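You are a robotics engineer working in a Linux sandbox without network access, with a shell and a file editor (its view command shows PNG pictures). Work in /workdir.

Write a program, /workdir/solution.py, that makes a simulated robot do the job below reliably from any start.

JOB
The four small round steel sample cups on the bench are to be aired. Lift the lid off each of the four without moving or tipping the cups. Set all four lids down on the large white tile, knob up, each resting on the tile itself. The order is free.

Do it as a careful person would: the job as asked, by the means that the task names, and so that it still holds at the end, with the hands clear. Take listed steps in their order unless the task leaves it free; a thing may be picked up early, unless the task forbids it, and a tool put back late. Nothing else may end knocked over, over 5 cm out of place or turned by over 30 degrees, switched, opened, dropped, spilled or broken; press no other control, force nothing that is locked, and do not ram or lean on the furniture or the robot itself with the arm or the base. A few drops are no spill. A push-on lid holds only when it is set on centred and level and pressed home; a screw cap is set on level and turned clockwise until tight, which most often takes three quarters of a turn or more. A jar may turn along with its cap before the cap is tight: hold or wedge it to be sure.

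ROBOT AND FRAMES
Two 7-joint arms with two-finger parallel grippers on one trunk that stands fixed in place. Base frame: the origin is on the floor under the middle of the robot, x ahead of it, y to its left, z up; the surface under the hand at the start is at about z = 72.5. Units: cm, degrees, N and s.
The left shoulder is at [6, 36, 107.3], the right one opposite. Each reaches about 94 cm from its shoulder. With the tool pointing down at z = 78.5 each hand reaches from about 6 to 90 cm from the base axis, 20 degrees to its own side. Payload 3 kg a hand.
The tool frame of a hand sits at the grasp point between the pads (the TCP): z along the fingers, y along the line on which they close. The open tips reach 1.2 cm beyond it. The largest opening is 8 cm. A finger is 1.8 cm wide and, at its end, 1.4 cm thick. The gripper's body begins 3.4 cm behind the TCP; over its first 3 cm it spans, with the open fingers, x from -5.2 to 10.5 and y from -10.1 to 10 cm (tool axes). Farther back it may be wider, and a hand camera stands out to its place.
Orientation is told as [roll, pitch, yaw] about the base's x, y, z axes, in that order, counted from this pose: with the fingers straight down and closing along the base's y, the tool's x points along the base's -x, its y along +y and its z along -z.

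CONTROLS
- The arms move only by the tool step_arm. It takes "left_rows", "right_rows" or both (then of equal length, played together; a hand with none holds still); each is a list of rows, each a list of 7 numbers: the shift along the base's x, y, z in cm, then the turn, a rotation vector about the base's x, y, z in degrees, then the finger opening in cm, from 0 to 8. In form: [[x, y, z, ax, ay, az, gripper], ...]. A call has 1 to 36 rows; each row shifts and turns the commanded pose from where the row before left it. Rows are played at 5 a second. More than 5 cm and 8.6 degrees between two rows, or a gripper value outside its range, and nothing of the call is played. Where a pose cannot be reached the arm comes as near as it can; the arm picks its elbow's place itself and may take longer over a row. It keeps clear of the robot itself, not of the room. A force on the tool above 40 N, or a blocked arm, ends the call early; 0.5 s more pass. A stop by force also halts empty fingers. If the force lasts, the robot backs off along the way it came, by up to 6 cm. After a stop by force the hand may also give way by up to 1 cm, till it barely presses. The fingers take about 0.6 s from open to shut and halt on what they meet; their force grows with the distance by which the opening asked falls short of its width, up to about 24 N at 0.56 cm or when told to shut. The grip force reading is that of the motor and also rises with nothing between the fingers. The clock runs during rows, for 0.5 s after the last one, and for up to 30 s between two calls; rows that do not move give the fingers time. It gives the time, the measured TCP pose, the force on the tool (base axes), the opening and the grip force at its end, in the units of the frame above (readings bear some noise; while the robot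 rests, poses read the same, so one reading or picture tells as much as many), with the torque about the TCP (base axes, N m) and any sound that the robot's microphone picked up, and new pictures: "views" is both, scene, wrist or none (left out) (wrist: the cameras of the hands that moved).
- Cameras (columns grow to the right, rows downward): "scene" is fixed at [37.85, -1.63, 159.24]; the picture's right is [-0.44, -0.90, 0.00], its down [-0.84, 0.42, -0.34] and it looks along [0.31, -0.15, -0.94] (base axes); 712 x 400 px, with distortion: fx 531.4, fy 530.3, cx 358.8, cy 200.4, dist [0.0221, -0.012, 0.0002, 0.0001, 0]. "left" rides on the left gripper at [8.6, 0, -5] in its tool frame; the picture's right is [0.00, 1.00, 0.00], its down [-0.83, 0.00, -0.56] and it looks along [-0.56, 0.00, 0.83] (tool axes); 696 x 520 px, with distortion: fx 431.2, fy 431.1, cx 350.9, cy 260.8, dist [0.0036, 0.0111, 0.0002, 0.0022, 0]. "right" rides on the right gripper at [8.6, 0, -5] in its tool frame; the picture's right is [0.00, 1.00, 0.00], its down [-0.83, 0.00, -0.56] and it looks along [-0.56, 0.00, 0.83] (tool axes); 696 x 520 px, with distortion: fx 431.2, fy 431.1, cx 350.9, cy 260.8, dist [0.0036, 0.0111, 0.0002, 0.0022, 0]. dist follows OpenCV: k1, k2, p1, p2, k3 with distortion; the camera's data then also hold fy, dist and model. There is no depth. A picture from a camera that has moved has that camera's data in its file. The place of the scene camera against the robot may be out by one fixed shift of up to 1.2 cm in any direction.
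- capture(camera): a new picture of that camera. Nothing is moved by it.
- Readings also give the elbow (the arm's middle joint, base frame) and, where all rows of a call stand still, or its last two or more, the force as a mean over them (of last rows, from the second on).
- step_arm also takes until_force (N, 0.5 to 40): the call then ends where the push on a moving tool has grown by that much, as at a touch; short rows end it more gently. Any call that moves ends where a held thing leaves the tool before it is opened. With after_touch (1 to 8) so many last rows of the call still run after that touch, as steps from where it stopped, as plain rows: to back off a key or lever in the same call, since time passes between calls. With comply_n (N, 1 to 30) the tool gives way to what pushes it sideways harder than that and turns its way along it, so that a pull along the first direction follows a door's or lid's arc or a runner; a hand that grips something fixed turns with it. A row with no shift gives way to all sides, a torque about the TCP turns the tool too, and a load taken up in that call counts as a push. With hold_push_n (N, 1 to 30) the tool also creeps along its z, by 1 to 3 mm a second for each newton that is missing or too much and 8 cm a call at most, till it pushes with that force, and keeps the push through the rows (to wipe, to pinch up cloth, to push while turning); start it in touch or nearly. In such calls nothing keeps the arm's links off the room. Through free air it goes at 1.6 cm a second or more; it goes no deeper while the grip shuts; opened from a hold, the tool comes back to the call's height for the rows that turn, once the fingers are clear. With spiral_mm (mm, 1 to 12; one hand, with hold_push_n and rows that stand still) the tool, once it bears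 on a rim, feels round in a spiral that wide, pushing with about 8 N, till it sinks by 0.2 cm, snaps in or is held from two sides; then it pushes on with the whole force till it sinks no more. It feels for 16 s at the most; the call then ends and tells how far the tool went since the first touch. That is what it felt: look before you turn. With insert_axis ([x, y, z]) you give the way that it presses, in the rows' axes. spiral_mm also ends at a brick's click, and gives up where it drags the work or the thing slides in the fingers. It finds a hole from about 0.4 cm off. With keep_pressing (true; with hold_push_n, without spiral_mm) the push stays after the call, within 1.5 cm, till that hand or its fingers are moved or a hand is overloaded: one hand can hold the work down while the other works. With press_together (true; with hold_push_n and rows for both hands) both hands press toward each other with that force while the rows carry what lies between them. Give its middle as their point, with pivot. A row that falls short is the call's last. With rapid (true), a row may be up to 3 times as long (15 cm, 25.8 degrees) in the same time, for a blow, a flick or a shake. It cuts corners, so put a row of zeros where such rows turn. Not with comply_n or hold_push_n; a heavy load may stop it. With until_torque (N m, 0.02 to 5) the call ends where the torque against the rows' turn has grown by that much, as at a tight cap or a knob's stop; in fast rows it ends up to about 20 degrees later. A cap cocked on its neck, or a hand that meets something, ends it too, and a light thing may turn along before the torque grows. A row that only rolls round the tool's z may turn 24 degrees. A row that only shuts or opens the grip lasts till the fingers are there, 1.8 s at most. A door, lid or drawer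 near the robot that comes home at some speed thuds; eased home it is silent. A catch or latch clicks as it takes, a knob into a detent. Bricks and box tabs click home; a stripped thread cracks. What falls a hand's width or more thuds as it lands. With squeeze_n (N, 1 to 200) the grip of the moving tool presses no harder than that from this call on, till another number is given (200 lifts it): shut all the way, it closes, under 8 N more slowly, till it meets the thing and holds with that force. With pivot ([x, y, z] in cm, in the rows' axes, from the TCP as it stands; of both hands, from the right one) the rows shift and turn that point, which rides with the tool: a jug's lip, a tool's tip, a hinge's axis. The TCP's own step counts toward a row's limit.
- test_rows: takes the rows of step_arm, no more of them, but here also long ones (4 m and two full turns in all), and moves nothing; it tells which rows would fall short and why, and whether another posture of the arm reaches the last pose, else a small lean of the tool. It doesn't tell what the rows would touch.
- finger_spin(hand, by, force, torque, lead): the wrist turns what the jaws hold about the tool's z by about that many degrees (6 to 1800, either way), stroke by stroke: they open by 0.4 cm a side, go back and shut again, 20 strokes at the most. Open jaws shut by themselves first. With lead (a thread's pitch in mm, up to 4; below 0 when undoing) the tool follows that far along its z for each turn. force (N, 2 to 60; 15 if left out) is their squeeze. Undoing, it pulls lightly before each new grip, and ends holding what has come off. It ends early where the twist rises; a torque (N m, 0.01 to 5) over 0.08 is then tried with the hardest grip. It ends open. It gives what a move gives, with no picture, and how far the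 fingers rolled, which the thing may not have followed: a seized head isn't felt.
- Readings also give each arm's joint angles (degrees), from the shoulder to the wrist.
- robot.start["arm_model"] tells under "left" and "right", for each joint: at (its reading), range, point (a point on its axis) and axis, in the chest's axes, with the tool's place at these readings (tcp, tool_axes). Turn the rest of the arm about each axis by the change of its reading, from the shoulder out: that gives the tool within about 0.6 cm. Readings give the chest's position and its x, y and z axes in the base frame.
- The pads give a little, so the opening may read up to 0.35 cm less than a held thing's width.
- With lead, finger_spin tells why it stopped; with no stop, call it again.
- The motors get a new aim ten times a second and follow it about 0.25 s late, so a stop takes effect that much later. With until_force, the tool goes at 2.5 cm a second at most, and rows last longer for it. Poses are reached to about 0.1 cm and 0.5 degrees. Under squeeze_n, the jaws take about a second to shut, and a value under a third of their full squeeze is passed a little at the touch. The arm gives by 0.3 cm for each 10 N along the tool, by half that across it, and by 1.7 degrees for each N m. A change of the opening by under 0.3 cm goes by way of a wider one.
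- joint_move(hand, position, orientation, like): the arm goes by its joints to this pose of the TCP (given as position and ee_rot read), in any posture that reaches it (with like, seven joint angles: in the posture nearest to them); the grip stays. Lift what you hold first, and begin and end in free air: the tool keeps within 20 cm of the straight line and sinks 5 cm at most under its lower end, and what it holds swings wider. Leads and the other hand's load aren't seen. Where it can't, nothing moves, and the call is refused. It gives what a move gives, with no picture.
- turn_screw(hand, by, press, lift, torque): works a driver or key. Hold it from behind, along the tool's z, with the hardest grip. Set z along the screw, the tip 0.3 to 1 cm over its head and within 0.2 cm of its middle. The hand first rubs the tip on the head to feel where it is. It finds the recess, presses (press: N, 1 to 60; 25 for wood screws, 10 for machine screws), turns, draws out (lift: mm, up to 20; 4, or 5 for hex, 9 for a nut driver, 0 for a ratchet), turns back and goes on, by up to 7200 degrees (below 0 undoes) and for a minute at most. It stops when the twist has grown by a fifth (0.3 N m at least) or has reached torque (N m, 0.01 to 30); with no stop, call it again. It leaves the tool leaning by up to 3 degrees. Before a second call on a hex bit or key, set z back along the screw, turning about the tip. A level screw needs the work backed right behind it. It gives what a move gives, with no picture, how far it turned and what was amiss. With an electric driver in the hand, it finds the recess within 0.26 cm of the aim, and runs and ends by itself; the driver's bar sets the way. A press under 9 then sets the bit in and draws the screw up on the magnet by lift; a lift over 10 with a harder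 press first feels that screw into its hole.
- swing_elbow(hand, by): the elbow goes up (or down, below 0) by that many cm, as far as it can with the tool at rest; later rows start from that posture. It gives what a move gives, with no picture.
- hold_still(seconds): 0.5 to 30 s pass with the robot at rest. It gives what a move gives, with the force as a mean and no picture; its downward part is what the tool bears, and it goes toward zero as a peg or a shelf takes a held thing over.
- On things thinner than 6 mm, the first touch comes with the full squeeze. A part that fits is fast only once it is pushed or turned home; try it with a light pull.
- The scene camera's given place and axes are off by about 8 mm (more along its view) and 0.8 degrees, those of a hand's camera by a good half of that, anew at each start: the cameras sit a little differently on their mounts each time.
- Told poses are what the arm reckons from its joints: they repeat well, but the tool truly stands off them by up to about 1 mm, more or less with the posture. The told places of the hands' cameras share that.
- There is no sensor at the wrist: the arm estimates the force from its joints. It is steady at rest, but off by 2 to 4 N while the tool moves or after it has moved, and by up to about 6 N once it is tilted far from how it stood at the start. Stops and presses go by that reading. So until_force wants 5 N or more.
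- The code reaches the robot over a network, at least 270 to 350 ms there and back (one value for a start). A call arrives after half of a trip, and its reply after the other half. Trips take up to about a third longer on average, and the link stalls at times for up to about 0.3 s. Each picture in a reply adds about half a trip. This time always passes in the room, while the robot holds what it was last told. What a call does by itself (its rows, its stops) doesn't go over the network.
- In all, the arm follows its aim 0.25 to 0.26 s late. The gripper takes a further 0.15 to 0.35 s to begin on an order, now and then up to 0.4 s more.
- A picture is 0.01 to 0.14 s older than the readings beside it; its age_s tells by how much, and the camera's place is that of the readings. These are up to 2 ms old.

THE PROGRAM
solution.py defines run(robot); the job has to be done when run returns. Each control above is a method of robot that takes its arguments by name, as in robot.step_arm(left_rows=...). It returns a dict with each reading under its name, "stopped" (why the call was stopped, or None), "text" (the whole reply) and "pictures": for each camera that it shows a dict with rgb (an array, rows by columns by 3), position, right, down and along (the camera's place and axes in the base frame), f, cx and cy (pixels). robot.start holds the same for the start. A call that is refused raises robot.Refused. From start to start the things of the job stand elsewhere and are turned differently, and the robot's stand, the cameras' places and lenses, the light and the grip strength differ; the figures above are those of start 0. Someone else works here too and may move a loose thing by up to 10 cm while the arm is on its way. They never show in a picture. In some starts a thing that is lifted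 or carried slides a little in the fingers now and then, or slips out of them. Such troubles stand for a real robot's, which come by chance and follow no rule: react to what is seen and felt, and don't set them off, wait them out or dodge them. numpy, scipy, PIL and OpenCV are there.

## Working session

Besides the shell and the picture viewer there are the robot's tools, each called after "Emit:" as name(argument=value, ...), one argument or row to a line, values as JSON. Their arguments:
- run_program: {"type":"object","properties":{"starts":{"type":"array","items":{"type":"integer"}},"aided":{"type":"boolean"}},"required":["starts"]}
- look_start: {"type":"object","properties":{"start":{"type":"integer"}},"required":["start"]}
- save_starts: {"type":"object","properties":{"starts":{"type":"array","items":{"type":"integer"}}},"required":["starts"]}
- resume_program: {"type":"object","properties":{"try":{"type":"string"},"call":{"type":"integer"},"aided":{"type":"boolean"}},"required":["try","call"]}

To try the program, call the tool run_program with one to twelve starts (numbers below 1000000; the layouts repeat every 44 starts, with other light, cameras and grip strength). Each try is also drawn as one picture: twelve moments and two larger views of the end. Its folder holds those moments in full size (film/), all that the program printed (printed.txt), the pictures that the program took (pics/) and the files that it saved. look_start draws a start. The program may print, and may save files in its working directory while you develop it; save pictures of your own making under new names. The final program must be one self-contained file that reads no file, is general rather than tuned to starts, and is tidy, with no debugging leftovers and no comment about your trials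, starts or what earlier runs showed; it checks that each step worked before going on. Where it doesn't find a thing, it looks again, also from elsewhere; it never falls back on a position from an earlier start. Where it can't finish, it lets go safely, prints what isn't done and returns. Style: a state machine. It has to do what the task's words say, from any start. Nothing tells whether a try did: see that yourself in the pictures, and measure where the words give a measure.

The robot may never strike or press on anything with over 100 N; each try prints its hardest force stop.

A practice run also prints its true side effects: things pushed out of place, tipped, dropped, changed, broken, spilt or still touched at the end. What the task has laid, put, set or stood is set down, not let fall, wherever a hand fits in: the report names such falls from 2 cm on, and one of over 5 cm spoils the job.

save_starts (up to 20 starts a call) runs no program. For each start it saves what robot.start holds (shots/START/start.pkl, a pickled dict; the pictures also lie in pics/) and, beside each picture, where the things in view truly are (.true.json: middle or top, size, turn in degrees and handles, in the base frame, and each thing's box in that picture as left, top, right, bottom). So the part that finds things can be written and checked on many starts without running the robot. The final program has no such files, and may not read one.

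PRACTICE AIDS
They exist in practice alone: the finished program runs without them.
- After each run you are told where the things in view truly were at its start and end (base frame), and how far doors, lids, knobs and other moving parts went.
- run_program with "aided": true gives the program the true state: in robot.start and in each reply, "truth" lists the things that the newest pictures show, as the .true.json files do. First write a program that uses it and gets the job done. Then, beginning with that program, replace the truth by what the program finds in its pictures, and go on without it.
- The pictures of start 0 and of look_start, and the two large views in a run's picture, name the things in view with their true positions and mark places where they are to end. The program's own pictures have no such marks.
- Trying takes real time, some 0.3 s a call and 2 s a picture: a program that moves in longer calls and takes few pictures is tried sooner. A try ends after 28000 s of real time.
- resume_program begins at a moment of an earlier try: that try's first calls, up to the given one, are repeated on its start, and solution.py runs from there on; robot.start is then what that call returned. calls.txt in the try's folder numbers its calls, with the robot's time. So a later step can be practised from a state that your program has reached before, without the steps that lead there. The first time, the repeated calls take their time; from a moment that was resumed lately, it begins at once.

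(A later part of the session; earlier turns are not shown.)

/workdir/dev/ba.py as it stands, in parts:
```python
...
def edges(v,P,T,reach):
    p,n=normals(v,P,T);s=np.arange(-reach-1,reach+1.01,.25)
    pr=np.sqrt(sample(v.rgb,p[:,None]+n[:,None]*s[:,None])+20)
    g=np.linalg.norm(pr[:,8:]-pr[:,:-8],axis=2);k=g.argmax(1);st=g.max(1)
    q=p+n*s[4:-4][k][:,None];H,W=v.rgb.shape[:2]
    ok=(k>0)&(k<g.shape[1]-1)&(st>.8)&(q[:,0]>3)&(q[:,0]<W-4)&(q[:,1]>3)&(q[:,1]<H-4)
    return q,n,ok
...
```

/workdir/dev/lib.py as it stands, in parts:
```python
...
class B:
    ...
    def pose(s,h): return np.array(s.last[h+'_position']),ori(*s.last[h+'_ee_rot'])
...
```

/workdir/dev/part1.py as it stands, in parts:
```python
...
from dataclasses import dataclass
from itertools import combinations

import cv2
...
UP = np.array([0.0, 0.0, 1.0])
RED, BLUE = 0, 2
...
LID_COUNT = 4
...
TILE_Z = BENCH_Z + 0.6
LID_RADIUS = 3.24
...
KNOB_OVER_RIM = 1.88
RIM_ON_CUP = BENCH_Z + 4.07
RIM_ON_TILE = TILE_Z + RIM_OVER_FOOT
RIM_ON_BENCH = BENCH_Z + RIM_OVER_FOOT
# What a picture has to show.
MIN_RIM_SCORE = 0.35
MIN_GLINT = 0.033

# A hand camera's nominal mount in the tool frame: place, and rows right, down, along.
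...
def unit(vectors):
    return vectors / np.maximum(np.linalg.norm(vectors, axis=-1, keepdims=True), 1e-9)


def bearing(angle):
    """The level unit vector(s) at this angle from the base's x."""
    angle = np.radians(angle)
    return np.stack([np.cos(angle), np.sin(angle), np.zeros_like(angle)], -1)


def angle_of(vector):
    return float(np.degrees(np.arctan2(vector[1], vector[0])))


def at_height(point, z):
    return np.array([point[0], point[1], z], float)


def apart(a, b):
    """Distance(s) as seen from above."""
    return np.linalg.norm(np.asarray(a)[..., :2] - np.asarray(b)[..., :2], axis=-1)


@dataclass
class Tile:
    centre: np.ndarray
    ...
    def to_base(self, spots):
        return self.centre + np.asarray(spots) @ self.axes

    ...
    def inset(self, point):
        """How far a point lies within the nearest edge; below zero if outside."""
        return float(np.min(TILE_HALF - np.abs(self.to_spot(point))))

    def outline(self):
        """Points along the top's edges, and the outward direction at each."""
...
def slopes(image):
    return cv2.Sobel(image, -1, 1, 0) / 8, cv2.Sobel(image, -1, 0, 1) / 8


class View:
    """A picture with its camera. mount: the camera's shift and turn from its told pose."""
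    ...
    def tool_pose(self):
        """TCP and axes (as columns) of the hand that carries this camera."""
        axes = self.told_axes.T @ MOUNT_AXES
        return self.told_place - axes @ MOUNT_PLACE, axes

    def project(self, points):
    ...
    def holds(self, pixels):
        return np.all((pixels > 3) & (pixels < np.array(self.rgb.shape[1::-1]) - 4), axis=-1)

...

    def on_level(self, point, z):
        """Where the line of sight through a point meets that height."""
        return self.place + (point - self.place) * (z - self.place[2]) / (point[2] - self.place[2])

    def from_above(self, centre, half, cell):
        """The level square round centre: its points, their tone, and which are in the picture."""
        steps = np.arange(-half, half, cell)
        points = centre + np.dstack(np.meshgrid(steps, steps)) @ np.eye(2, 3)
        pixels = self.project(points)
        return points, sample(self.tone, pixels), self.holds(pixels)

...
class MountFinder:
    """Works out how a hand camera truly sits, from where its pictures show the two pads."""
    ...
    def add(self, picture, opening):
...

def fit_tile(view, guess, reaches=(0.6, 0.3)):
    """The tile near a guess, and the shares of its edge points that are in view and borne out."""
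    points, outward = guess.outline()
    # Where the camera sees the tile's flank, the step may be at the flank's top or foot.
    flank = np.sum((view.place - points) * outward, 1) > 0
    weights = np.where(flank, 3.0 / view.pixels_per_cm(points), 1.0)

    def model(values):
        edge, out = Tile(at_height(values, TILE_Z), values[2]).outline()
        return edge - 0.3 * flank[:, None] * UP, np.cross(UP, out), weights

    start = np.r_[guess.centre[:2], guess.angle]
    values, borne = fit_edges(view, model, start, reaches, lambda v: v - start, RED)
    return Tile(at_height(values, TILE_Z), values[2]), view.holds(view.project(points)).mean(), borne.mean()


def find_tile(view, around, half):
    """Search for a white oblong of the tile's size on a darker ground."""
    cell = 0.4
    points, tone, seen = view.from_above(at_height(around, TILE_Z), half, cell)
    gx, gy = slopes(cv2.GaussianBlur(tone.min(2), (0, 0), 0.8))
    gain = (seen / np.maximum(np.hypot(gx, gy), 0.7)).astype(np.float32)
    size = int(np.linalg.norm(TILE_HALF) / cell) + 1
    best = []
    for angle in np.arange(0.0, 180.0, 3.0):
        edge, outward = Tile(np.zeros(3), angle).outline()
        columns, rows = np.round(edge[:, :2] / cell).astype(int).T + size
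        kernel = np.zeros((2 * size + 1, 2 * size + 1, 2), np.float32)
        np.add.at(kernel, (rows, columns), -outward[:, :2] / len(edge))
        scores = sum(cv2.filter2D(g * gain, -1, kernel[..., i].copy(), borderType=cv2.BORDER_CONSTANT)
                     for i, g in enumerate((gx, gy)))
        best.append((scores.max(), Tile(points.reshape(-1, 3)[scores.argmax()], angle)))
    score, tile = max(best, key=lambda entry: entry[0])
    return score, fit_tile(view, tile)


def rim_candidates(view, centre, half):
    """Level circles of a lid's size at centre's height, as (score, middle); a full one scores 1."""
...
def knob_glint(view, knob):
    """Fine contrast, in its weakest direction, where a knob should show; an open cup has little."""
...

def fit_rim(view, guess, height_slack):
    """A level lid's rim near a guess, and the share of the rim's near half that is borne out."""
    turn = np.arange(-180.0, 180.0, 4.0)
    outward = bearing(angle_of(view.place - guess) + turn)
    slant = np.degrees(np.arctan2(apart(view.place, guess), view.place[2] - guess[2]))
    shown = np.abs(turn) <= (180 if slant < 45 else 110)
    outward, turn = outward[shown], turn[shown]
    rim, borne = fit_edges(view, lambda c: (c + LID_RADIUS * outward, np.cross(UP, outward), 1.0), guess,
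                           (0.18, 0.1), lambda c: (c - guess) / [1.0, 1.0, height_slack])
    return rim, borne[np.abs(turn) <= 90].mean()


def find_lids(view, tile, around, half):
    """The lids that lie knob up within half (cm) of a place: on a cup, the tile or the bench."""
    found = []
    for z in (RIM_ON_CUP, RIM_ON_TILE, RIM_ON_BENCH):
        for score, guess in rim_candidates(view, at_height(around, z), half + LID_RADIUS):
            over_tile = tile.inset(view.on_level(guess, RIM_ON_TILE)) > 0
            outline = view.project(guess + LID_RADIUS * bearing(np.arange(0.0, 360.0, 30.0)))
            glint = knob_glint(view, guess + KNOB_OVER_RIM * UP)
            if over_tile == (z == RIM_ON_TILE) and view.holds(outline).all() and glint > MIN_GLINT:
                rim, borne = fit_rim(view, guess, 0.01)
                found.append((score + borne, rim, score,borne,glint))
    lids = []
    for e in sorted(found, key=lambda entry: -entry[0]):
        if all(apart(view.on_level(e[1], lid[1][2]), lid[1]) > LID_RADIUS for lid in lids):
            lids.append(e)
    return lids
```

Emit:
run_program(
  starts=[22],
  aided=true,
)

```text
start 22: the program ran to its end; ended at 79 s after 241 calls; force stops 0; side effects: none; picture: runs/007_start22/film.png
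truly, at the start (base frame, cm): domed cup lid middle [55.8, 12.8, 77.6], turned -90.0 degrees; large white tile middle [37.2, -14.6, 72.8], turned 105.0 degrees; domed cup lid middle [55.9, 5.8, 77.6], turned -67.0 degrees; domed cup lid middle [56.4, -7.9, 77.6], turned -21.0 degrees; flat cup lid middle [56.5, -21.3, 77.6], turned 25.0 degrees; knobbed hole cap middle [69.8, 8.2, 95.6], turned -89.0 degrees; wide steel ring middle [69.8, 8.2, 95.0], turned -89.0 degrees; narrow steel ring middle [69.8, 8.2, 95.0], turned -89.0 degrees; wide steel ring middle [81.5, 8.4, 95.0], turned -89.0 degrees; steel sample cup middle [56.5, -21.3, 74.6], turned 25.0 degrees; white carrier bag middle [76.8, 33.8, 81.4]; knobbed hole cap middle [70.0, -3.2, 95.6], turned -89.0 degrees; wide steel ring middle [70.0, -3.2, 95.0], turned -89.0 degrees; narrow steel ring middle [70.0, -3.2, 95.0], turned -89.0 degrees; pipette middle [69.6, 23.8, 73.3], turned 15.0 degrees; pipette plunger middle [57.8, 21.5, 73.8], slid to -0.0 (shut 0.0, open 1.2)
truly, at the end (base frame, cm): domed cup lid middle [55.8, 12.8, 77.6], turned -90.0 degrees; large white tile middle [37.2, -14.6, 72.8], turned 105.0 degrees; domed cup lid middle [55.9, 5.8, 77.6], turned -67.0 degrees; domed cup lid middle [56.4, -7.9, 77.6], turned -21.0 degrees; flat cup lid middle [56.5, -21.3, 77.6], turned 25.0 degrees; black vial cap middle [46.0, 51.7, 77.0], turned -50.0 degrees; black vial cap middle [47.1, 55.9, 77.0], turned -90.0 degrees; glass sample vial middle [46.0, 51.7, 75.0], turned -50.0 degrees; napkin pack middle [51.9, -62.7, 77.6], turned -81.0 degrees; amber rubber tube middle [39.1, 70.7, 72.9]; hot plate dial middle [62.2, -57.7, 78.8], turned to 0.0 degrees (shut 0.0, open 270.0); bagged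 buffer salt bottle middle [60.3, 37.2, 75.8], turned -88.0 degrees; amber rubber tube middle [49.8, 27.1, 72.9]
truly, parts that move: pipette plunger slides from 0 (shut) to 12 (open) mm: -0 at the start, -0 to -0 on the way, -0 at the end; hot plate dial turns from 0 (shut) to 270 (open) degrees: 0 at the start, 0 to 0 on the way, 0 at the end
right -20 0
38  o o o o o o o o o o o o
35  o o o o o o o o o o o o
32  o o o o o o o o o o o o
29  o o o o o o o o o - - -
26  o o o o o o o o - - - -
right -20 30
38  o o o o o o o o o o o o
35  o o o o o o o o o o o o
32  o o o o o o o o o o o o
29  o o o o o o o o - o o o
26  o o o o o o o - - - - -
left -20 0
38  o o o o o o o o o o o -
35  o o o o o o o o o o o -
32  o o o o o o o o o o o -
29  o o o o o o o o o o o -
26  o o o o o o o o o - - -
right 0 0
38  o o o o o o o o o o o o
35  o o o o o o o o o o o o
32  o o o o o o o o o o o o
29  o o o o o o o o o o o o
26  o o o o o o o o o - - -
('right', -20, 0) (29, -30, "right hand would fall short: row 2 (row 2: the arm would meet the robot's body; short by 2.4 cm and 0.0 degrees; another posture of the arm reaches the last pose)")
('right', -20, 30) (29, -25, "right hand would fall short: row 2 (row 2: the arm would meet the robot's body; short by 0.9 cm and 0.0 degrees; another posture of the arm reaches the last pose)")
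('left', -20, 0) (38, -40, 'left hand would fall short: row 1, 2, 3 (row 1: the arm is stretched; short by 3.6 cm and 1.0 degrees; no clear posture reaches the last pose from here; it does with the tool turned by [-28.0, 0.0, -10.0] degrees about the base axes)')
('right', 0, 0) (26, -30, 'right hand would fall short: row 3 (row 3: joint 2, 4 at its end (1 is at the shoulder); short by 0.6 cm and 0.0 degrees; no clear posture reaches the last pose from here; it does with the tool turned by [-15.0, 0.0, 0.0] degrees about the base axes)')
['stopped', 'text', 'right hand would fall short', 'truth', 'pictures']
```

```bash
cd /workdir && sed -n 38,48p runs/006_start22/calls.txt; cat > solution.py <<'E'
def run(robot):
    s=robot.start
    print(s.get('right_position'),s.get('right_joint angles'),s.get('right_elbow'))
    rows=[[-2,0,3,0,0,0,3]]*2
    print(robot.test_rows(right_rows=rows)['text'])
    r=robot.step_arm(right_rows=rows); print('\n'.join(l for l in r['text'].split('\n') if not l.startswith(('left','chest'))),r['stopped'])
E
```

```text
38 57.5 s step_arm
39 58.9 s step_arm
40 59.9 s step_arm
41 60.2 s capture
42 62.8 s step_arm
43 63.3 s capture
44 66.2 s step_arm
45 66.5 s capture
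46 68.1 s step_arm
47 69.2 s step_arm
48 70.7 s step_arm
```

Emit:
resume_program(
  try="006_start22",
  call=39,
  aided=true,
)

```text
start 22: the program ran to its end; ended at 60 s after 2 calls; force stops 0; side effects: none; picture: runs/008_start22/film.png
truly, at the start (base frame, cm): domed cup lid middle [55.8, 12.8, 77.6], turned -90.0 degrees; large white tile middle [37.2, -14.6, 72.8], turned 105.0 degrees; domed cup lid middle [55.9, 5.8, 77.6], turned -67.0 degrees; domed cup lid middle [56.4, -7.9, 77.6], turned -21.0 degrees; flat cup lid middle [56.5, -21.3, 77.6], turned 25.0 degrees; knobbed hole cap middle [69.8, 8.2, 95.6], turned -89.0 degrees; wide steel ring middle [69.8, 8.2, 95.0], turned -89.0 degrees; narrow steel ring middle [69.8, 8.2, 95.0], turned -89.0 degrees; wide steel ring middle [81.5, 8.4, 95.0], turned -89.0 degrees; steel sample cup middle [56.5, -21.3, 74.6], turned 25.0 degrees; white carrier bag middle [76.8, 33.8, 81.4]; knobbed hole cap middle [70.0, -3.2, 95.6], turned -89.0 degrees; wide steel ring middle [70.0, -3.2, 95.0], turned -89.0 degrees; narrow steel ring middle [70.0, -3.2, 95.0], turned -89.0 degrees; pipette middle [69.6, 23.8, 73.3], turned 15.0 degrees; pipette plunger middle [57.8, 21.5, 73.8], slid to -0.0 (shut 0.0, open 1.2)
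truly, at the end (base frame, cm): domed cup lid middle [55.8, 12.8, 77.6], turned -90.0 degrees; large white tile middle [37.2, -14.6, 72.8], turned 105.0 degrees; domed cup lid middle [55.9, 5.8, 77.6], turned -67.0 degrees; domed cup lid middle [35.5, -18.0, 74.3], turned -21.0 degrees; flat cup lid middle [41.8, -22.1, 74.3], turned 25.0 degrees; steel sample cup middle [56.5, -21.3, 74.6], turned 25.0 degrees; steel sample cup middle [56.4, -7.9, 74.6], turned -21.0 degrees; bath mains switch middle [59.9, -11.4, 81.3], turned to 0.0 degrees (shut 0.0, open 90.0); black vial cap middle [46.0, 51.7, 77.0], turned -50.0 degrees; bath temperature dial middle [59.5, 1.5, 81.3], turned to 0.0 degrees (shut 0.0, open 260.0); black vial cap middle [47.1, 55.9, 77.0], turned -90.0 degrees; steel sample cup middle [55.9, 5.8, 74.6], turned -67.0 degrees; glass sample vial middle [46.0, 51.7, 75.0], turned -50.0 degrees; amber rubber tube middle [39.1, 70.7, 72.9]; steel sample cup middle [55.8, 12.8, 74.6], turned -90.0 degrees; narrow steel ring middle [70.2, -14.5, 95.0], turned -89.0 degrees
truly, parts that move: pipette plunger slides from 0 (shut) to 12 (open) mm: -0 at the start, -0 to -0 on the way, -0 at the end; bath mains switch turns from 0 (shut) to 90 (open) degrees: 0 at the start, 0 to 0 on the way, 0 at the end; hot plate dial turns from 0 (shut) to 270 (open) degrees: 0 at the start, 0 to 0 on the way, 0 at the end; vial box lid turns from 0 (shut) to 160 (open) degrees: -0 at the start, -0 to -0 on the way, -0 at the end; bath temperature dial turns from 0 (shut) to 260 (open) degrees: 0 at the start, 0 to 0 on the way, 0 at the end
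[35.1, -18.02, 79.32] [-59.0, 42.3, 72.7, 161.6, -115.3, 44.7, 113.7] [24.7, -51.7, 128.99]
right hand would fall short: row 1, 2 (row 1: the arm would meet the robot's body; short by 2.4 cm and 0.0 degrees; another posture of the arm reaches the last pose)
time_s: 60.2
right_position: [34.5, -17.99, 80.35]
right_ee_rot: [0.0, -20.0, 1.2]
right_contact_force: [0.3, 1.0, -1.1]
right_ft_torque: [-0.26, 0.14, 0.09]
right_gripper_width: 3.0
right_gripper_force: 0.1
right_joint angles: [-61.7, 40.7, 76.2, 163.1, -113.1, 43.9, 113.1]
right_elbow: [23.51, -51.71, 130.01]
right hand out of reach, approached as far as the arm can: row 1 (row 1: the arm would meet the robot's body; short by 2.4 cm and 0.0 degrees)
right joints allow a turn about the tool's z of: [0.0, -340.0] None
```

```bash
cd /workdir && cat > solution.py <<'E'
def run(robot):
    def show(r): print(' | '.join(l for l in r['text'].split('\n') if not l.startswith(('left','chest','right_ft','right_gr'))),r['stopped'])
    rows=[[-2,0,3,0,0,0,3]]*2
    for i in range(3):
        try: show(robot.swing_elbow(hand='right',by=15))
        except robot.Refused as e: print('refused',e)
    print(robot.test_rows(right_rows=rows+[[-3,0,0,0,0,0,3]])['text'])
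    show(robot.step_arm(right_rows=rows))
E
```

```text
(no output)
```

Emit:
resume_program(
  try="006_start22",
  call=39,
  aided=true,
)

```text
start 22: the program ran to its end; ended at 64 s after 5 calls; force stops 0; side effects: none; picture: runs/009_start22/film.png
truly, at the start (base frame, cm): domed cup lid middle [55.8, 12.8, 77.6], turned -90.0 degrees; large white tile middle [37.2, -14.6, 72.8], turned 105.0 degrees; domed cup lid middle [55.9, 5.8, 77.6], turned -67.0 degrees; domed cup lid middle [56.4, -7.9, 77.6], turned -21.0 degrees; flat cup lid middle [56.5, -21.3, 77.6], turned 25.0 degrees; knobbed hole cap middle [69.8, 8.2, 95.6], turned -89.0 degrees; wide steel ring middle [69.8, 8.2, 95.0], turned -89.0 degrees; narrow steel ring middle [69.8, 8.2, 95.0], turned -89.0 degrees; wide steel ring middle [81.5, 8.4, 95.0], turned -89.0 degrees; steel sample cup middle [56.5, -21.3, 74.6], turned 25.0 degrees; white carrier bag middle [76.8, 33.8, 81.4]; knobbed hole cap middle [70.0, -3.2, 95.6], turned -89.0 degrees; wide steel ring middle [70.0, -3.2, 95.0], turned -89.0 degrees; narrow steel ring middle [70.0, -3.2, 95.0], turned -89.0 degrees; pipette middle [69.6, 23.8, 73.3], turned 15.0 degrees; pipette plunger middle [57.8, 21.5, 73.8], slid to -0.0 (shut 0.0, open 1.2)
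truly, at the end (base frame, cm): domed cup lid middle [55.8, 12.8, 77.6], turned -90.0 degrees; large white tile middle [37.2, -14.6, 72.8], turned 105.0 degrees; domed cup lid middle [55.9, 5.8, 77.6], turned -67.0 degrees; domed cup lid middle [35.5, -18.0, 74.3], turned -21.0 degrees; flat cup lid middle [41.8, -22.1, 74.3], turned 25.0 degrees; steel sample cup middle [56.5, -21.3, 74.6], turned 25.0 degrees; steel sample cup middle [56.4, -7.9, 74.6], turned -21.0 degrees; bath mains switch middle [59.9, -11.4, 81.3], turned to 0.0 degrees (shut 0.0, open 90.0); black vial cap middle [46.0, 51.7, 77.0], turned -50.0 degrees; bath temperature dial middle [59.5, 1.5, 81.3], turned to 0.0 degrees (shut 0.0, open 260.0); black vial cap middle [47.1, 55.9, 77.0], turned -90.0 degrees; steel sample cup middle [55.9, 5.8, 74.6], turned -67.0 degrees; glass sample vial middle [46.0, 51.7, 75.0], turned -50.0 degrees; glass sample vial middle [47.1, 55.9, 75.0], turned -90.0 degrees; amber rubber tube middle [39.1, 70.7, 72.9]; steel sample cup middle [55.8, 12.8, 74.6], turned -90.0 degrees
truly, parts that move: pipette plunger slides from 0 (shut) to 12 (open) mm: -0 at the start, -0 to -0 on the way, -0 at the end; bath mains switch turns from 0 (shut) to 90 (open) degrees: 0 at the start, 0 to 0 on the way, 0 at the end; bath temperature dial turns from 0 (shut) to 260 (open) degrees: 0 at the start, 0 to 0 on the way, 0 at the end
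time_s: 60.2 | right_position: [35.12, -18.0, 79.33] | right_ee_rot: [0.0, -20.1, 1.2] | right_contact_force: [0.0, 0.9, -1.3] | right_joint angles: [-53.1, 33.1, 69.4, 160.5, -114.5, 36.2, 118.5] | right_elbow: [24.01, -47.11, 132.21] | right hand out of reach, approached as far as the arm can: row 1 None
time_s: 61.3 | right_position: [35.1, -18.01, 79.32] | right_ee_rot: [0.0, -20.0, 1.2] | right_contact_force: [0.2, 1.0, -1.9] | right_joint angles: [-53.2, 33.1, 69.4, 160.5, -114.5, 36.3, 118.4] | right_elbow: [24.01, -47.11, 132.21] | right hand out of reach, approached as far as the arm can: row 1 None
time_s: 62.4 | right_position: [35.11, -18.01, 79.32] | right_ee_rot: [0.0, -20.0, 1.2] | right_contact_force: [0.5, 1.1, -1.6] | right_joint angles: [-53.2, 33.1, 69.4, 160.5, -114.5, 36.3, 118.4] | right_elbow: [24.01, -47.11, 132.21] | right hand out of reach, approached as far as the arm can: row 1 None
right hand would fall short: row 1, 2, 3 (row 1: the arm would meet the robot's body; short by 1.8 cm and 0.0 degrees; another posture of the arm reaches the last pose)
time_s: 63.8 | right_position: [34.04, -18.0, 80.82] | right_ee_rot: [0.0, -20.0, 1.2] | right_contact_force: [0.7, 0.7, -2.3] | right_joint angles: [-59.0, 30.8, 76.2, 163.0, -111.2, 35.3, 117.2] | right_elbow: [22.09, -47.22, 133.39] | right hand out of reach, approached as far as the arm can: row 1 (row 1: the arm would meet the robot's body; short by 1.8 cm and 0.0 degrees) | right joints allow a turn about the tool's z of: [0.0, -340.0] None
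```

```bash
cd /workdir && python - <<'E'
import re,glob,ast,numpy as np
for f in sorted(glob.glob('runs/006_start*/printed.txt')):
    p=None;out=[];cur=[]
    for l in open(f):
        if l.startswith('go'):
            m=re.search(r'-> (\[.*?\]) (\[.*?\]) (\[.*?\]) (\S+)',l);p=np.array(eval(m[1]));w=float(m[4])
            if w>2 and cur: out.append(cur);cur=[]
        elif l.startswith('grip'): p=None
        elif 'TRUTH' in l and p is not None and w<2:
            for t in ast.literal_eval(l[l.index('['):]):
                if 'li' in t[0] and np.hypot(*(np.array(t[1])-p)[:2])<2: cur.append('%.1f/%d'%(p[2]-t[1][2],t[3]))
    print(f[9:17],' | '.join(' '.join(c) for c in out))
E
```

```text
start1/p 1.7/1 1.7/0 1.6/1 1.7/0 1.7/0 | 1.8/0 1.8/0 1.8/0 1.7/0 1.7/0 | 1.7/1 1.7/1 1.7/1 1.7/1 1.7/1 | 1.7/1 1.7/1 1.7/1 1.7/1 1.6/1
start11/ 1.7/0 1.6/0 1.7/0 1.7/1 1.6/1 | 1.8/0 1.8/0 1.8/0 1.7/0 1.7/0 | 1.7/0 1.7/0 1.8/1 1.8/1 1.8/1 | 1.6/0 1.6/0 1.7/0 1.7/0 1.6/0
start15/ 1.6/1 1.7/1 1.7/1 1.6/1 1.6/1 | 1.6/0 1.7/0 1.7/0 1.6/0 1.7/0 | 2.0/0 2.1/0 2.0/0 2.1/0 1.9/0 | 1.7/0 1.7/0 1.7/0 1.7/0 1.7/0
start17/ 1.7/0 1.7/0 1.7/0 1.9/0 2.1/0 | 1.7/0 1.9/1 1.9/1 1.9/1 1.8/0 | 1.7/0 1.6/0 2.0/0 2.0/0 1.9/0 | 1.7/1 1.7/1 1.7/1 1.7/0 1.7/0
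start22/ 1.6/0 1.8/0 1.7/0 1.7/0 1.7/0 | 1.7/0 1.8/0 1.7/0 1.8/0 1.8/0 | 1.7/0 1.7/0 1.7/0 1.7/0 1.7/0 | 1.7/0 1.7/0 1.7/0 1.7/0 1.7/0
start28/ 1.6/0 1.6/0 1.6/0 1.6/0 1.6/0 | 1.8/0 1.8/0 1.7/0 1.8/0 1.7/0 | 1.8/0 2.3/0 2.2/0 2.2/0 2.1/0 | 1.8/0 1.8/0 1.7/0 1.7/0 1.7/0
start3/p 1.6/0 1.6/0 2.1/0 2.2/0 2.2/0 | 1.7/0 1.9/1 1.9/1 2.0/1 1.9/0 | 1.6/0 1.6/0 1.7/0 1.7/0 1.6/0 | 1.7/0 1.7/0 1.7/0 1.7/0 1.7/0
start34/ 1.6/0 1.6/0 1.6/0 1.7/0 1.7/0 | 1.7/1 1.7/1 1.7/1 1.7/1 1.7/1 | 1.7/0 1.8/0 1.8/0 1.8/0 1.8/0 | 1.7/0 1.7/0 1.8/0 1.8/0 1.8/0
start40/ 1.6/0 1.6/0 1.5/0 1.6/0 1.6/0 | 1.7/1 1.7/1 1.7/0 1.7/1 1.7/1 | 1.9/0 1.8/0 1.9/0 1.8/0 1.8/0 | 1.6/0 1.7/0 1.7/0 1.7/0 1.7/0
start42/ 1.6/0 1.6/0 1.6/0 1.7/0 1.7/0 | 1.7/0 1.7/0 1.7/0 1.7/0 1.7/0 | 1.6/0 1.7/0 1.7/0 1.7/0 1.7/0 | 1.7/0 1.7/0 1.7/0 1.7/0 1.7/0
start5/p 1.8/0 1.7/0 1.8/0 1.7/0 1.7/0 | 1.7/0 1.8/0 1.8/0 1.8/0 1.8/0 | 1.7/0 1.8/0 1.7/0 1.6/0 1.7/0 | 1.6/0 1.7/0 1.7/0 1.7/0 1.6/0
start7/p 1.7/0 2.1/0 2.1/0 2.1/0 2.2/0 | 1.7/0 1.7/0 1.7/0 1.7/0 1.7/0 | 1.7/0 1.7/0 1.7/0 2.4/1 2.2/0 | 1.7/0 1.7/0 1.7/1 1.7/1 1.7/1
```

```bash
cd /workdir/dev && python - <<'E'
s=open('part1.py').read()
s=s[:s.index('def find_lids')]
s=s.replace("from itertools import combinations\n","from enum import Enum\nfrom itertools import combinations\n")
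s=s.replace('''MIN_RIM_SCORE = 0.35
MIN_GLINT = 0.033
''','''MIN_RIM_SCORE = 0.5
MIN_GLINT = 0.033
MIN_TILE_OUTLINE = 0.45

# Four places on the tile, along and across it, that leave room between the lids and to the edges.
SPOTS = np.array([[-8.4, -2.5], [-2.8, 2.5], [2.8, -2.5], [8.4, 2.5]])

# Handling. The hand leans away from the water bath, which stands close behind the cups.
LEAN = -20.0
TRAVEL_Z = 104.0
TCP_OVER_RIM = 2.62
LIFT = 1.5
CARRY_RIM_Z = RIM_ON_CUP + 0.8
ROW_CLEARANCE = 7.5
MAX_SLIDE = 1.0
WIDE, ROUND_KNOB, SHUT = 8.0, 3.0, 0.0
KNOB_WIDTHS = (0.6, 1.5)
TOUCH_N = 6.0
UPRIGHT_JOINTS = [0.0, 5.0, 0.0, 140.0, 0.0, 35.0, 0.0]
MAX_ATTEMPTS = 14
''')
s=s.replace('''    def on_level(self, point, z):
        """Where the line of sight through a point meets that height."""
        return self.place + (point - self.place) * (z - self.place[2]) / (point[2] - self.place[2])
''','''    def slant(self, point):
        return np.degrees(np.arctan2(apart(self.place, point), self.place[2] - point[2]))

    def on_level(self, points, z):
        """Where the lines of sight through points meet that height."""
        rays = points - self.place
        return self.place + rays * (z - self.place[2]) / rays[..., 2:]
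''')
s=s.replace('''    slant = np.degrees(np.arctan2(apart(view.place, guess), view.place[2] - guess[2]))
    shown = np.abs(turn) <= (180 if slant < 45 else 110)''','''    shown = np.abs(turn) <= (180 if view.slant(guess) < 45 else 110)''')
s=s.replace('''    score, tile = max(best, key=lambda entry: entry[0])
    return score, fit_tile(view, tile)''','''    tile, borne = fit_tile(view, max(best, key=lambda entry: entry[0])[1])
    return tile if borne > MIN_TILE_OUTLINE else None''')
s=s.replace('''def fit_tile(view, guess, reaches=(0.6, 0.3)):
    """The tile near a guess, and the shares of its edge points that are in view and borne out."""''','''def fit_tile(view, guess):
    """The tile near a guess, and the share of its outline that is borne out."""''')
s=s.replace("start, reaches, lambda v: v - start, RED)","start, (0.6, 0.3), lambda v: v - start, RED)").replace("values[2]), view.holds(view.project(points)).mean(), borne.mean()","values[2]), borne.mean()")
s=s.replace('on a darker ground."""','on a darker ground; None if there is none."""')
s=s.replace('def fit_rim(view, guess, height_slack):','def fit_rim(view, guess):').replace('[1.0, 1.0, height_slack])\n    return rim,','[1.0, 1.0, 0.01])\n    return at_height(rim, guess[2]),')
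s=s.replace('''@dataclass
class Tile:''','''def apart_from_line(point, start, end):
    """Distance, as seen from above, to the stretch from start to end."""
    return float(apart(np.linspace(start, end, 100), point).min())


def attitude(pitch, yaw):
    return Rotation.from_euler("xyz", [0.0, pitch, yaw], degrees=True)


def rim_outline(rim):
    return rim + LID_RADIUS * bearing(np.arange(0.0, 360.0, 30.0))


def row_heading(cups):
    """The direction, away from the robot, across the line that most of the cups stand on."""
    lines = []
    for a, b in combinations(cups, 2):
        across = unit(np.cross(UP, b - a))
        across *= np.sign(across @ a)
        lines.append((sum(abs((cup - a) @ across) < 1.5 for cup in cups), apart(a, b), angle_of(across)))
    return max(lines)[2]


@dataclass
class Tile:''')
s+='''def find_lids(view, tile, around, radius):
    """The lids that lie knob up on a cup, the tile or the bench round a place, surest first."""
    found = []
    for z in (RIM_ON_CUP, RIM_ON_TILE, RIM_ON_BENCH):
        for score, guess in rim_candidates(view, at_height(around, z), radius + LID_RADIUS):
            over_tile = tile.inset(view.on_level(guess, RIM_ON_TILE)) > 0
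            if (over_tile == (z == RIM_ON_TILE) and apart(guess, around) < radius
                    and view.holds(view.project(rim_outline(guess))).all()
                    and knob_glint(view, guess + KNOB_OVER_RIM * UP) > MIN_GLINT * (0.75 if over_tile else 1)):
                rim, borne = fit_rim(view, guess)
                found.append((score + borne, rim))
    lids = []
    for _, rim in sorted(found, key=lambda entry: -entry[0]):
        if all(apart(view.on_level(rim, lid[2]), lid) > LID_RADIUS for lid in lids):
            lids.append(rim)
    return lids


def in_plain_view(view, rim):
    """Whether a lid here would show whole in a hand camera's picture, clear of the fingers."""
    pixels = view.project(rim_outline(rim))
    return view.holds(pixels).all() and pixels[:, 1].max() < 0.7 * len(view.rgb) and view.slant(rim) < 48


def spot_is_free(view, held_rim):
    """Whether bare tile shows under a held lid: nothing blue like the bench, and no sharp edge."""
    points, tone, seen = view.from_above(at_height(held_rim, TILE_Z), LID_RADIUS + 0.5, 0.1)
    unhidden = apart(view.on_level(points, held_rim[2] - MAX_SLIDE), held_rim) > LID_RADIUS + 0.6
    spot = seen & unhidden & (apart(points, held_rim) < LID_RADIUS)
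    gx, gy = slopes(cv2.GaussianBlur(tone, (0, 0), 1.0))
    bare = (np.sum(gx * gx + gy * gy, 2) < 1.0) & (tone[..., RED] > 0.92 * tone[..., BLUE])
    return spot.any() and bare[spot].mean() > 0.95
'''
open('part1.py','w').write(s)
E
cat > part2.py <<'E'


# ---------------------------------------------------------------- moving

class Arm:
    """One arm with its gripper and camera. A pose is a pair of place and attitude."""

    def __init__(self, robot, name, side):
        self.robot, self.name, self.side = robot, name, side
        self.shoulder = np.array([6.0, 36.0 * side, 0.0])
        self.parking = (np.array([30.0, 52.0 * side, TRAVEL_Z]), attitude(0, 0))
        self.reply = robot.start
        self.pose = self.read_pose()
        self.opening = WIDE
        self.camera = MountFinder()
        self.camera.add(robot.start["pictures"][name], self.read("gripper_width"))

    def read(self, reading):
        return np.array(self.reply[f"{self.name}_{reading}"], float)

    def read_pose(self):
        return self.read("position"), Rotation.from_euler("xyz", self.read("ee_rot"), degrees=True)

    @property
    def holds_knob(self):
        return self.opening == SHUT and KNOB_WIDTHS[0] < self.read("gripper_width") < KNOB_WIDTHS[1]

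    def rows(self, poses, stride, swing):
        """Rows that lead through the poses, none of them over stride (cm) or swing (degrees)."""
        rows = []
        for start, end in zip([self.pose] + poses, poses):
            shift, turn = end[0] - start[0], (end[1] * start[1].inv()).as_rotvec(degrees=True)
            count = int(max(np.linalg.norm(shift) / stride, np.linalg.norm(turn) / swing)) + 1
            rows += [np.r_[shift / count, turn / count, self.opening].tolist()] * count
        return rows

    def play(self, rows, **options):
        self.reply = self.robot.step_arm(**{f"{self.name}_rows": rows}, **options)

    def reaches(self, poses):
        reply = self.robot.test_rows(**{f"{self.name}_rows": self.rows(poses, 200.0, 180.0)})
        return "short" not in reply["text"]

    def follow(self, poses, stride=4.0, **options):
        """Go through the poses; gives the distance that is left to the last one."""
        rows = self.rows(poses, stride, 7.0)
        for first in range(0, len(rows), 36):
            self.play(rows[first:first + 36], **options)
            if self.reply["stopped"]:
                break
        left = float(np.linalg.norm(self.read("position") - poses[-1][0]))
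        fell_short = self.reply["stopped"] or "out of reach" in self.reply["text"] or left > 0.6
        self.pose = self.read_pose() if fell_short else poses[-1]
        return left if fell_short else 0.0

    def go_to_height(self, z, stride=4.0, **options):
        return self.follow([(at_height(self.pose[0], z), self.pose[1])], stride, **options)

    def feel_down_to(self, z):
        """Sink till that height or a touch; gives the height that is left."""
        return self.go_to_height(z, 0.5, until_force=TOUCH_N)

    def grip(self, opening):
        self.opening = opening
        self.play([[0.0] * 6 + [opening]])

    def travel(self, pose):
        """Go to a high pose, rising first so as to pass over all that stands on the bench."""
        self.follow([(at_height(self.pose[0], TRAVEL_Z), pose[1]), pose])

    def unwind(self):
        """In free air, bring the joints back toward the upright posture, which reaches best."""
        try:
            self.reply = self.robot.joint_move(
                hand=self.name, position=self.pose[0].tolist(), like=UPRIGHT_JOINTS,
                orientation=self.pose[1].as_euler("xyz", degrees=True).tolist())
        except self.robot.Refused:
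            return
        self.pose = self.read_pose()

    def look(self):
        """A view from the hand. Its camera data also tell the hand's pose, finer than a reading."""
        picture = self.robot.capture(camera=self.name)["pictures"][self.name]
        if self.opening != SHUT and abs(self.read("gripper_width") - self.opening) < 0.1:
            self.camera.add(picture, self.opening)
        view = View(picture, self.camera.mount)
        place, axes = view.tool_pose()
        self.pose = place, Rotation.from_matrix(axes @ np.diag([-1.0, 1.0, -1.0]))
        return view


# ---------------------------------------------------------------- the job

class State(Enum):
    """Each state is named for the method of Job that carries it out and gives the next one."""

    CLEAR_VIEW = "clear_view"
    SEEK_TILE = "seek_tile"
    SURVEY = "survey"
    CHOOSE = "choose"
    AIM = "aim"
    GRASP = "grasp"
    CARRY = "carry"
    SET_DOWN = "set_down"
    PUT_BACK = "put_back"
    RELEASE = "release"
    FINISH = "finish"
    END = "end"


class Job:
    def __init__(self, robot):
        self.robot = robot
        self.arms = [Arm(robot, "right", -1), Arm(robot, "left", 1)]
        self.arm = self.arms[0]  # the one at work; the other is parked
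        self.tile = None
        self.cups = []
        self.lids = []
        self.lid = None  # where the lid that is being moved lay
        self.goal = None  # the hand's pose over that lid's spot on the tile
        self.tried = []  # where the lid lay at each attempt
        self.tile_searches = 0

    def run(self):
        state = State.CLEAR_VIEW
        while state is not State.END:
            try:
                state = getattr(self, state.value)()
            except self.robot.Refused as refusal:
                print(f"The robot refused a call in {state.name}: {refusal}")
                state = State.END if state is State.FINISH else State.FINISH
        self.report()

    # States

    def clear_view(self):
        for arm in self.arms:
            arm.travel(arm.parking)
        return State.SEEK_TILE

    def seek_tile(self):
        """Find the tile roughly: with the scene camera or, failing that, with the hands'."""
        self.tile_searches += 1
        for view in self.wide_views():
            self.tile = find_tile(view, np.array([55.0, 0.0]), 60.0)
            if self.tile:
                self.use(min(self.arms, key=lambda arm: apart(arm.shoulder, self.tile.centre)))
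                return State.SURVEY
        return State.FINISH

    def survey(self):
        """Measure the tile and the lids from above, looking round till all lids are known."""
        view = self.measure_tile()
        if view is None:
            self.tile = None
            return State.CLEAR_VIEW if self.tile_searches < 4 else State.FINISH
        self.note_lids(view)
        leftward = bearing(self.heading + 90)
        side = -1 if sum((cup - self.tile.centre) @ leftward for cup in self.cups) < 0 else 1
        for ahead, aside in ((0, 18), (0, -18), (4, 0), (0, 34), (0, -34), (-16, 12), (-16, -12)):
            if len(self.lids) == LID_COUNT:
                break
            self.note_lids(self.look_from_above(ahead, aside * side))
        return State.CHOOSE

    def choose(self):
        """Pick the next lid, a free spot for it and an arm that reaches both."""
        if len(self.tried) >= MAX_ATTEMPTS:
            return State.FINISH
        for lid in self.lids_to_move():
            for arm in sorted(self.arms, key=lambda arm: arm is not self.arm):
                for goal in self.goals_for(lid, arm):
                    if arm.reaches(self.whole_way(lid, goal)):
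                        self.use(arm)
                        self.lid, self.goal = lid, goal
                        self.tried.append(lid)
                        return State.AIM
        return State.FINISH

    def aim(self):
        """Find the lid again from close by, then once more from just above its knob."""
        self.lids = self.lids_but(self.lid)
        self.arm.opening = ROUND_KNOB
        self.arm.follow(self.way_in(self.lid))
        found = find_lids(self.arm.look(), self.tile, self.lid, 2.5)
        if not found:
            return self.trouble("the lid is not where it was seen", State.SURVEY)
        left = self.arm.follow([self.pose_at(found[0], 2.7, 0.5)], 2.0)
        self.lid, borne = fit_rim(self.arm.look(), found[0])
        if left or borne < 0.4:
            return self.trouble("the lid is not under the hand", State.SURVEY)
        return State.GRASP

    def grasp(self):
        poses = [self.pose_at(self.lid, 1.2), self.pose_at(self.lid)]
        if self.arm.follow(poses, 0.5, until_force=TOUCH_N) > 0.4:
            return self.trouble("the fingers met something above the knob", State.RELEASE)
        self.arm.grip(SHUT)
        if not self.arm.holds_knob:
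            return self.trouble("the fingers did not shut on a knob", State.RELEASE)
        return State.CARRY

    def carry(self):
        lifted, *onward = self.way_over(self.lid, self.goal)
        left = self.arm.follow([lifted], 0.6)
        if self.arm.holds_knob and not left:
            left = self.arm.follow(onward, 2.0)
        if not self.arm.holds_knob:
            return self.trouble("the lid slipped out of the fingers", State.RELEASE)
        if left:
            return self.trouble("the hand did not get to the tile", State.PUT_BACK)
        if not spot_is_free(self.arm.look(), self.goal[0] - TCP_OVER_RIM * UP):
            return self.trouble("there is no bare tile under the lid", State.PUT_BACK)
        return State.SET_DOWN

    def set_down(self):
        left = self.arm.feel_down_to(RIM_ON_TILE + TCP_OVER_RIM - 0.1)
        if self.arm.holds_knob and left > MAX_SLIDE + 0.4:
            return self.trouble("the lid met something above the tile", State.PUT_BACK)
        return State.RELEASE

    def put_back(self):
        """Return the held lid to where it lay, the one place that is known to take it."""
        way = self.way_over(self.lid, self.arm.pose)
        self.arm.follow(way[::-1], 2.0)
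        if self.arm.holds_knob:
            self.arm.feel_down_to(self.lid[2] + TCP_OVER_RIM)
        return State.RELEASE

    def release(self):
        self.let_go()
        return State.SURVEY

    def finish(self):
        if self.arm.holds_knob:
            self.arm.feel_down_to(RIM_ON_BENCH + TCP_OVER_RIM)
        if self.arm.pose[0][2] < TRAVEL_Z - 5:
            self.let_go()
            self.arm.go_to_height(TRAVEL_Z)
        return State.END

    # Steps that the states share

    @staticmethod
    def trouble(what, state):
        print(f"Trying again: {what}.")
        return state

    def report(self):
        if self.tile is None:
            print("Not done: the white tile was not found.")
            return
        astray = [lid for lid in self.lids if not self.rests_on_tile(lid)]
        for lid in astray:
            print(f"Not done: the lid at x {lid[0]:.0f}, y {lid[1]:.0f} does not rest on the tile.")
        if len(self.lids) < LID_COUNT:
            print(f"Not done: {LID_COUNT - len(self.lids)} of the lids could not be found knob up.")
        elif not astray:
            print("Done: all four lids rest on the tile, knob up.")

    def use(self, arm):
        if arm is not self.arm:
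            self.arm.travel(self.arm.parking)
            self.arm = arm

    def let_go(self):
        self.arm.grip(ROUND_KNOB)
        if self.arm.read("gripper_width") < ROUND_KNOB - 0.5:
            self.arm.grip(ROUND_KNOB)
        self.arm.go_to_height(self.arm.pose[0][2] + 3.0, 1.1)

    def look_from_above(self, ahead, aside):
        place = self.tile.centre + ahead * bearing(self.heading) + aside * bearing(self.heading + 90)
        self.arm.opening = WIDE
        self.arm.travel((at_height(place, TRAVEL_Z), attitude(0, self.heading)))
        return self.arm.look()

    def measure_tile(self):
        """Update the tile from over it; gives the view that showed it, or None."""
        for _ in range(3):
            view = self.look_from_above(-5, 0)
            tile = find_tile(view, self.tile.centre, 32.0)
            if tile is None:
                return None
            self.tile = tile
            if view.holds(view.project(tile.outline()[0])).mean() > 0.9:
                break
        self.arm.unwind()
        return view

    def note_lids(self, view):
        """Take in the lids that a view shows, and keep those that it could not have shown."""
        seen = [lid for lid in find_lids(view, self.tile, self.arm.pose[0], 34.0)
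                if self.before_row(lid) > -LID_RADIUS and view.slant(lid) < 55]
        unseen = [lid for lid in self.lids if not in_plain_view(view, lid)
                  and all(apart(lid, other) > LID_RADIUS for other in seen)]
        self.lids = (seen + unseen)[:LID_COUNT]
        self.cups += [lid for lid in seen if lid[2] == RIM_ON_CUP
                      and all(apart(lid, cup) > LID_RADIUS for cup in self.cups)]

    # Planning

    @property
    def heading(self):
        """The direction in which the hand faces the cups; across the tile till they are known."""
        return row_heading(self.cups if len(self.cups) > 1 else self.tile.to_base([[0, 0], [1, 0]]))

    def before_row(self, point):
        """How far a point lies in front of the row of cups."""
        if len(self.cups) < 2:
            return np.inf
        return float(np.max((np.array(self.cups) - point) @ bearing(self.heading)))

    def lids_but(self, lid):
        return [other for other in self.lids if other is not lid]

    def rests_on_tile(self, lid):
        return (self.tile.inset(lid) > LID_RADIUS - 0.1
                and all(apart(lid, other) > 2 * LID_RADIUS for other in self.lids_but(lid)))

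    def free_spots(self, lid):
        return [spot for spot in self.tile.to_base(SPOTS)
                if all(apart(spot, other) > 2 * LID_RADIUS + 0.2 for other in self.lids_but(lid))]

    def lids_to_move(self):
        """The lids still to be moved, the least tried first, from the working arm's side on."""
        lids = [lid for lid in self.lids if not self.rests_on_tile(lid)]
        if lids and not any(self.free_spots(lid) for lid in lids):
            lids = [lid for lid in self.lids if apart(self.tile.to_base(SPOTS), lid).min() > 0.7]
        inward = bearing(self.heading - 90 * self.arm.side)
        return sorted(lids, key=lambda lid: (sum(apart(lid, old) < 1.5 for old in self.tried),
                                             lid[2], lid @ inward))

    def goals_for(self, lid, arm):
        """Poses over the free spots, from the arm's side on; a turned hand is the second choice."""
        inward = bearing(self.heading - 90 * arm.side)
        for spot in sorted(self.free_spots(lid), key=lambda spot: spot @ inward):
            for turn in (0, -30 * arm.side):
                yield at_height(spot, CARRY_RIM_Z + TCP_OVER_RIM), attitude(LEAN, self.heading + turn)

    def pose_at(self, lid, higher=0.0, back=0.0):
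        """The pose that grips this lid's knob, or one higher and farther back."""
        place = lid + (TCP_OVER_RIM + higher) * UP - back * bearing(self.heading)
        return place, attitude(LEAN, self.heading)

    def way_in(self, lid):
        place, leaning = self.pose_at(lid, 9.0, 3.0)
        return [(at_height(place, TRAVEL_Z), leaning), (place, leaning)]

    def way_over(self, lid, goal):
        """Up, out of the row and low over the bench to the goal, with room for the lid to slide."""
        start = self.pose_at(lid, RIM_ON_CUP + LIFT - lid[2])
        clear = self.pose_at(lid, RIM_ON_CUP + LIFT - lid[2], max(ROW_CLEARANCE - self.before_row(lid), 0))
        way = [start, clear, (at_height(goal[0], CARRY_RIM_Z + TCP_OVER_RIM), goal[1])]
        blocked = any(other[2] == RIM_ON_CUP and apart_from_line(other, clear[0], goal[0]) < 2 * LID_RADIUS + 0.2
                      for other in self.lids_but(lid))
        return [(place + 3.0 * blocked * UP, turn) for place, turn in way]

    def whole_way(self, lid, goal):
        down = at_height(goal[0], RIM_ON_BENCH + TCP_OVER_RIM), goal[1]
        return self.way_in(lid) + [self.pose_at(lid, -0.5, -0.5)] + self.way_over(lid, goal) + [down, goal]


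def run(robot):
    Job(robot).run()
E
cat > trace.py <<'E'


def _trace():
    import time
    np.set_printoptions(precision=2, suppress=True, linewidth=200)
    log = open("trace.txt", "w", buffering=1)
    def wrap(cls, name, tell):
        f = getattr(cls, name)
        def g(self, *a, **k):
            r = f(self, *a, **k); print(name, *tell(self, r), file=log); return r
        setattr(cls, name, g)
    for st in State:
        if st is not State.END:
            wrap(Job, st.value, lambda j, r: ("=>", r.name, j.arm.name, j.tile, np.array(j.lids).round(2).tolist(), j.lid))
    for name in ("play", "unwind"):
        wrap(Arm, name, lambda a, r: (a.name, a.reply["time_s"], *[a.read(k) for k in ("position", "ee_rot", "gripper_width", "contact_force", "joint angles")],
             [l for l in a.reply["text"].split("\n") if not l.startswith(("left_", "right_", "chest", "time_s")) and "joints allow" not in l]))
_trace()
E
cat part1.py part2.py trace.py > ../solution.py; cd /tmp && python -c "import sys; sys.path.insert(0,'/workdir'); import solution"
```

```text
(no output)
```

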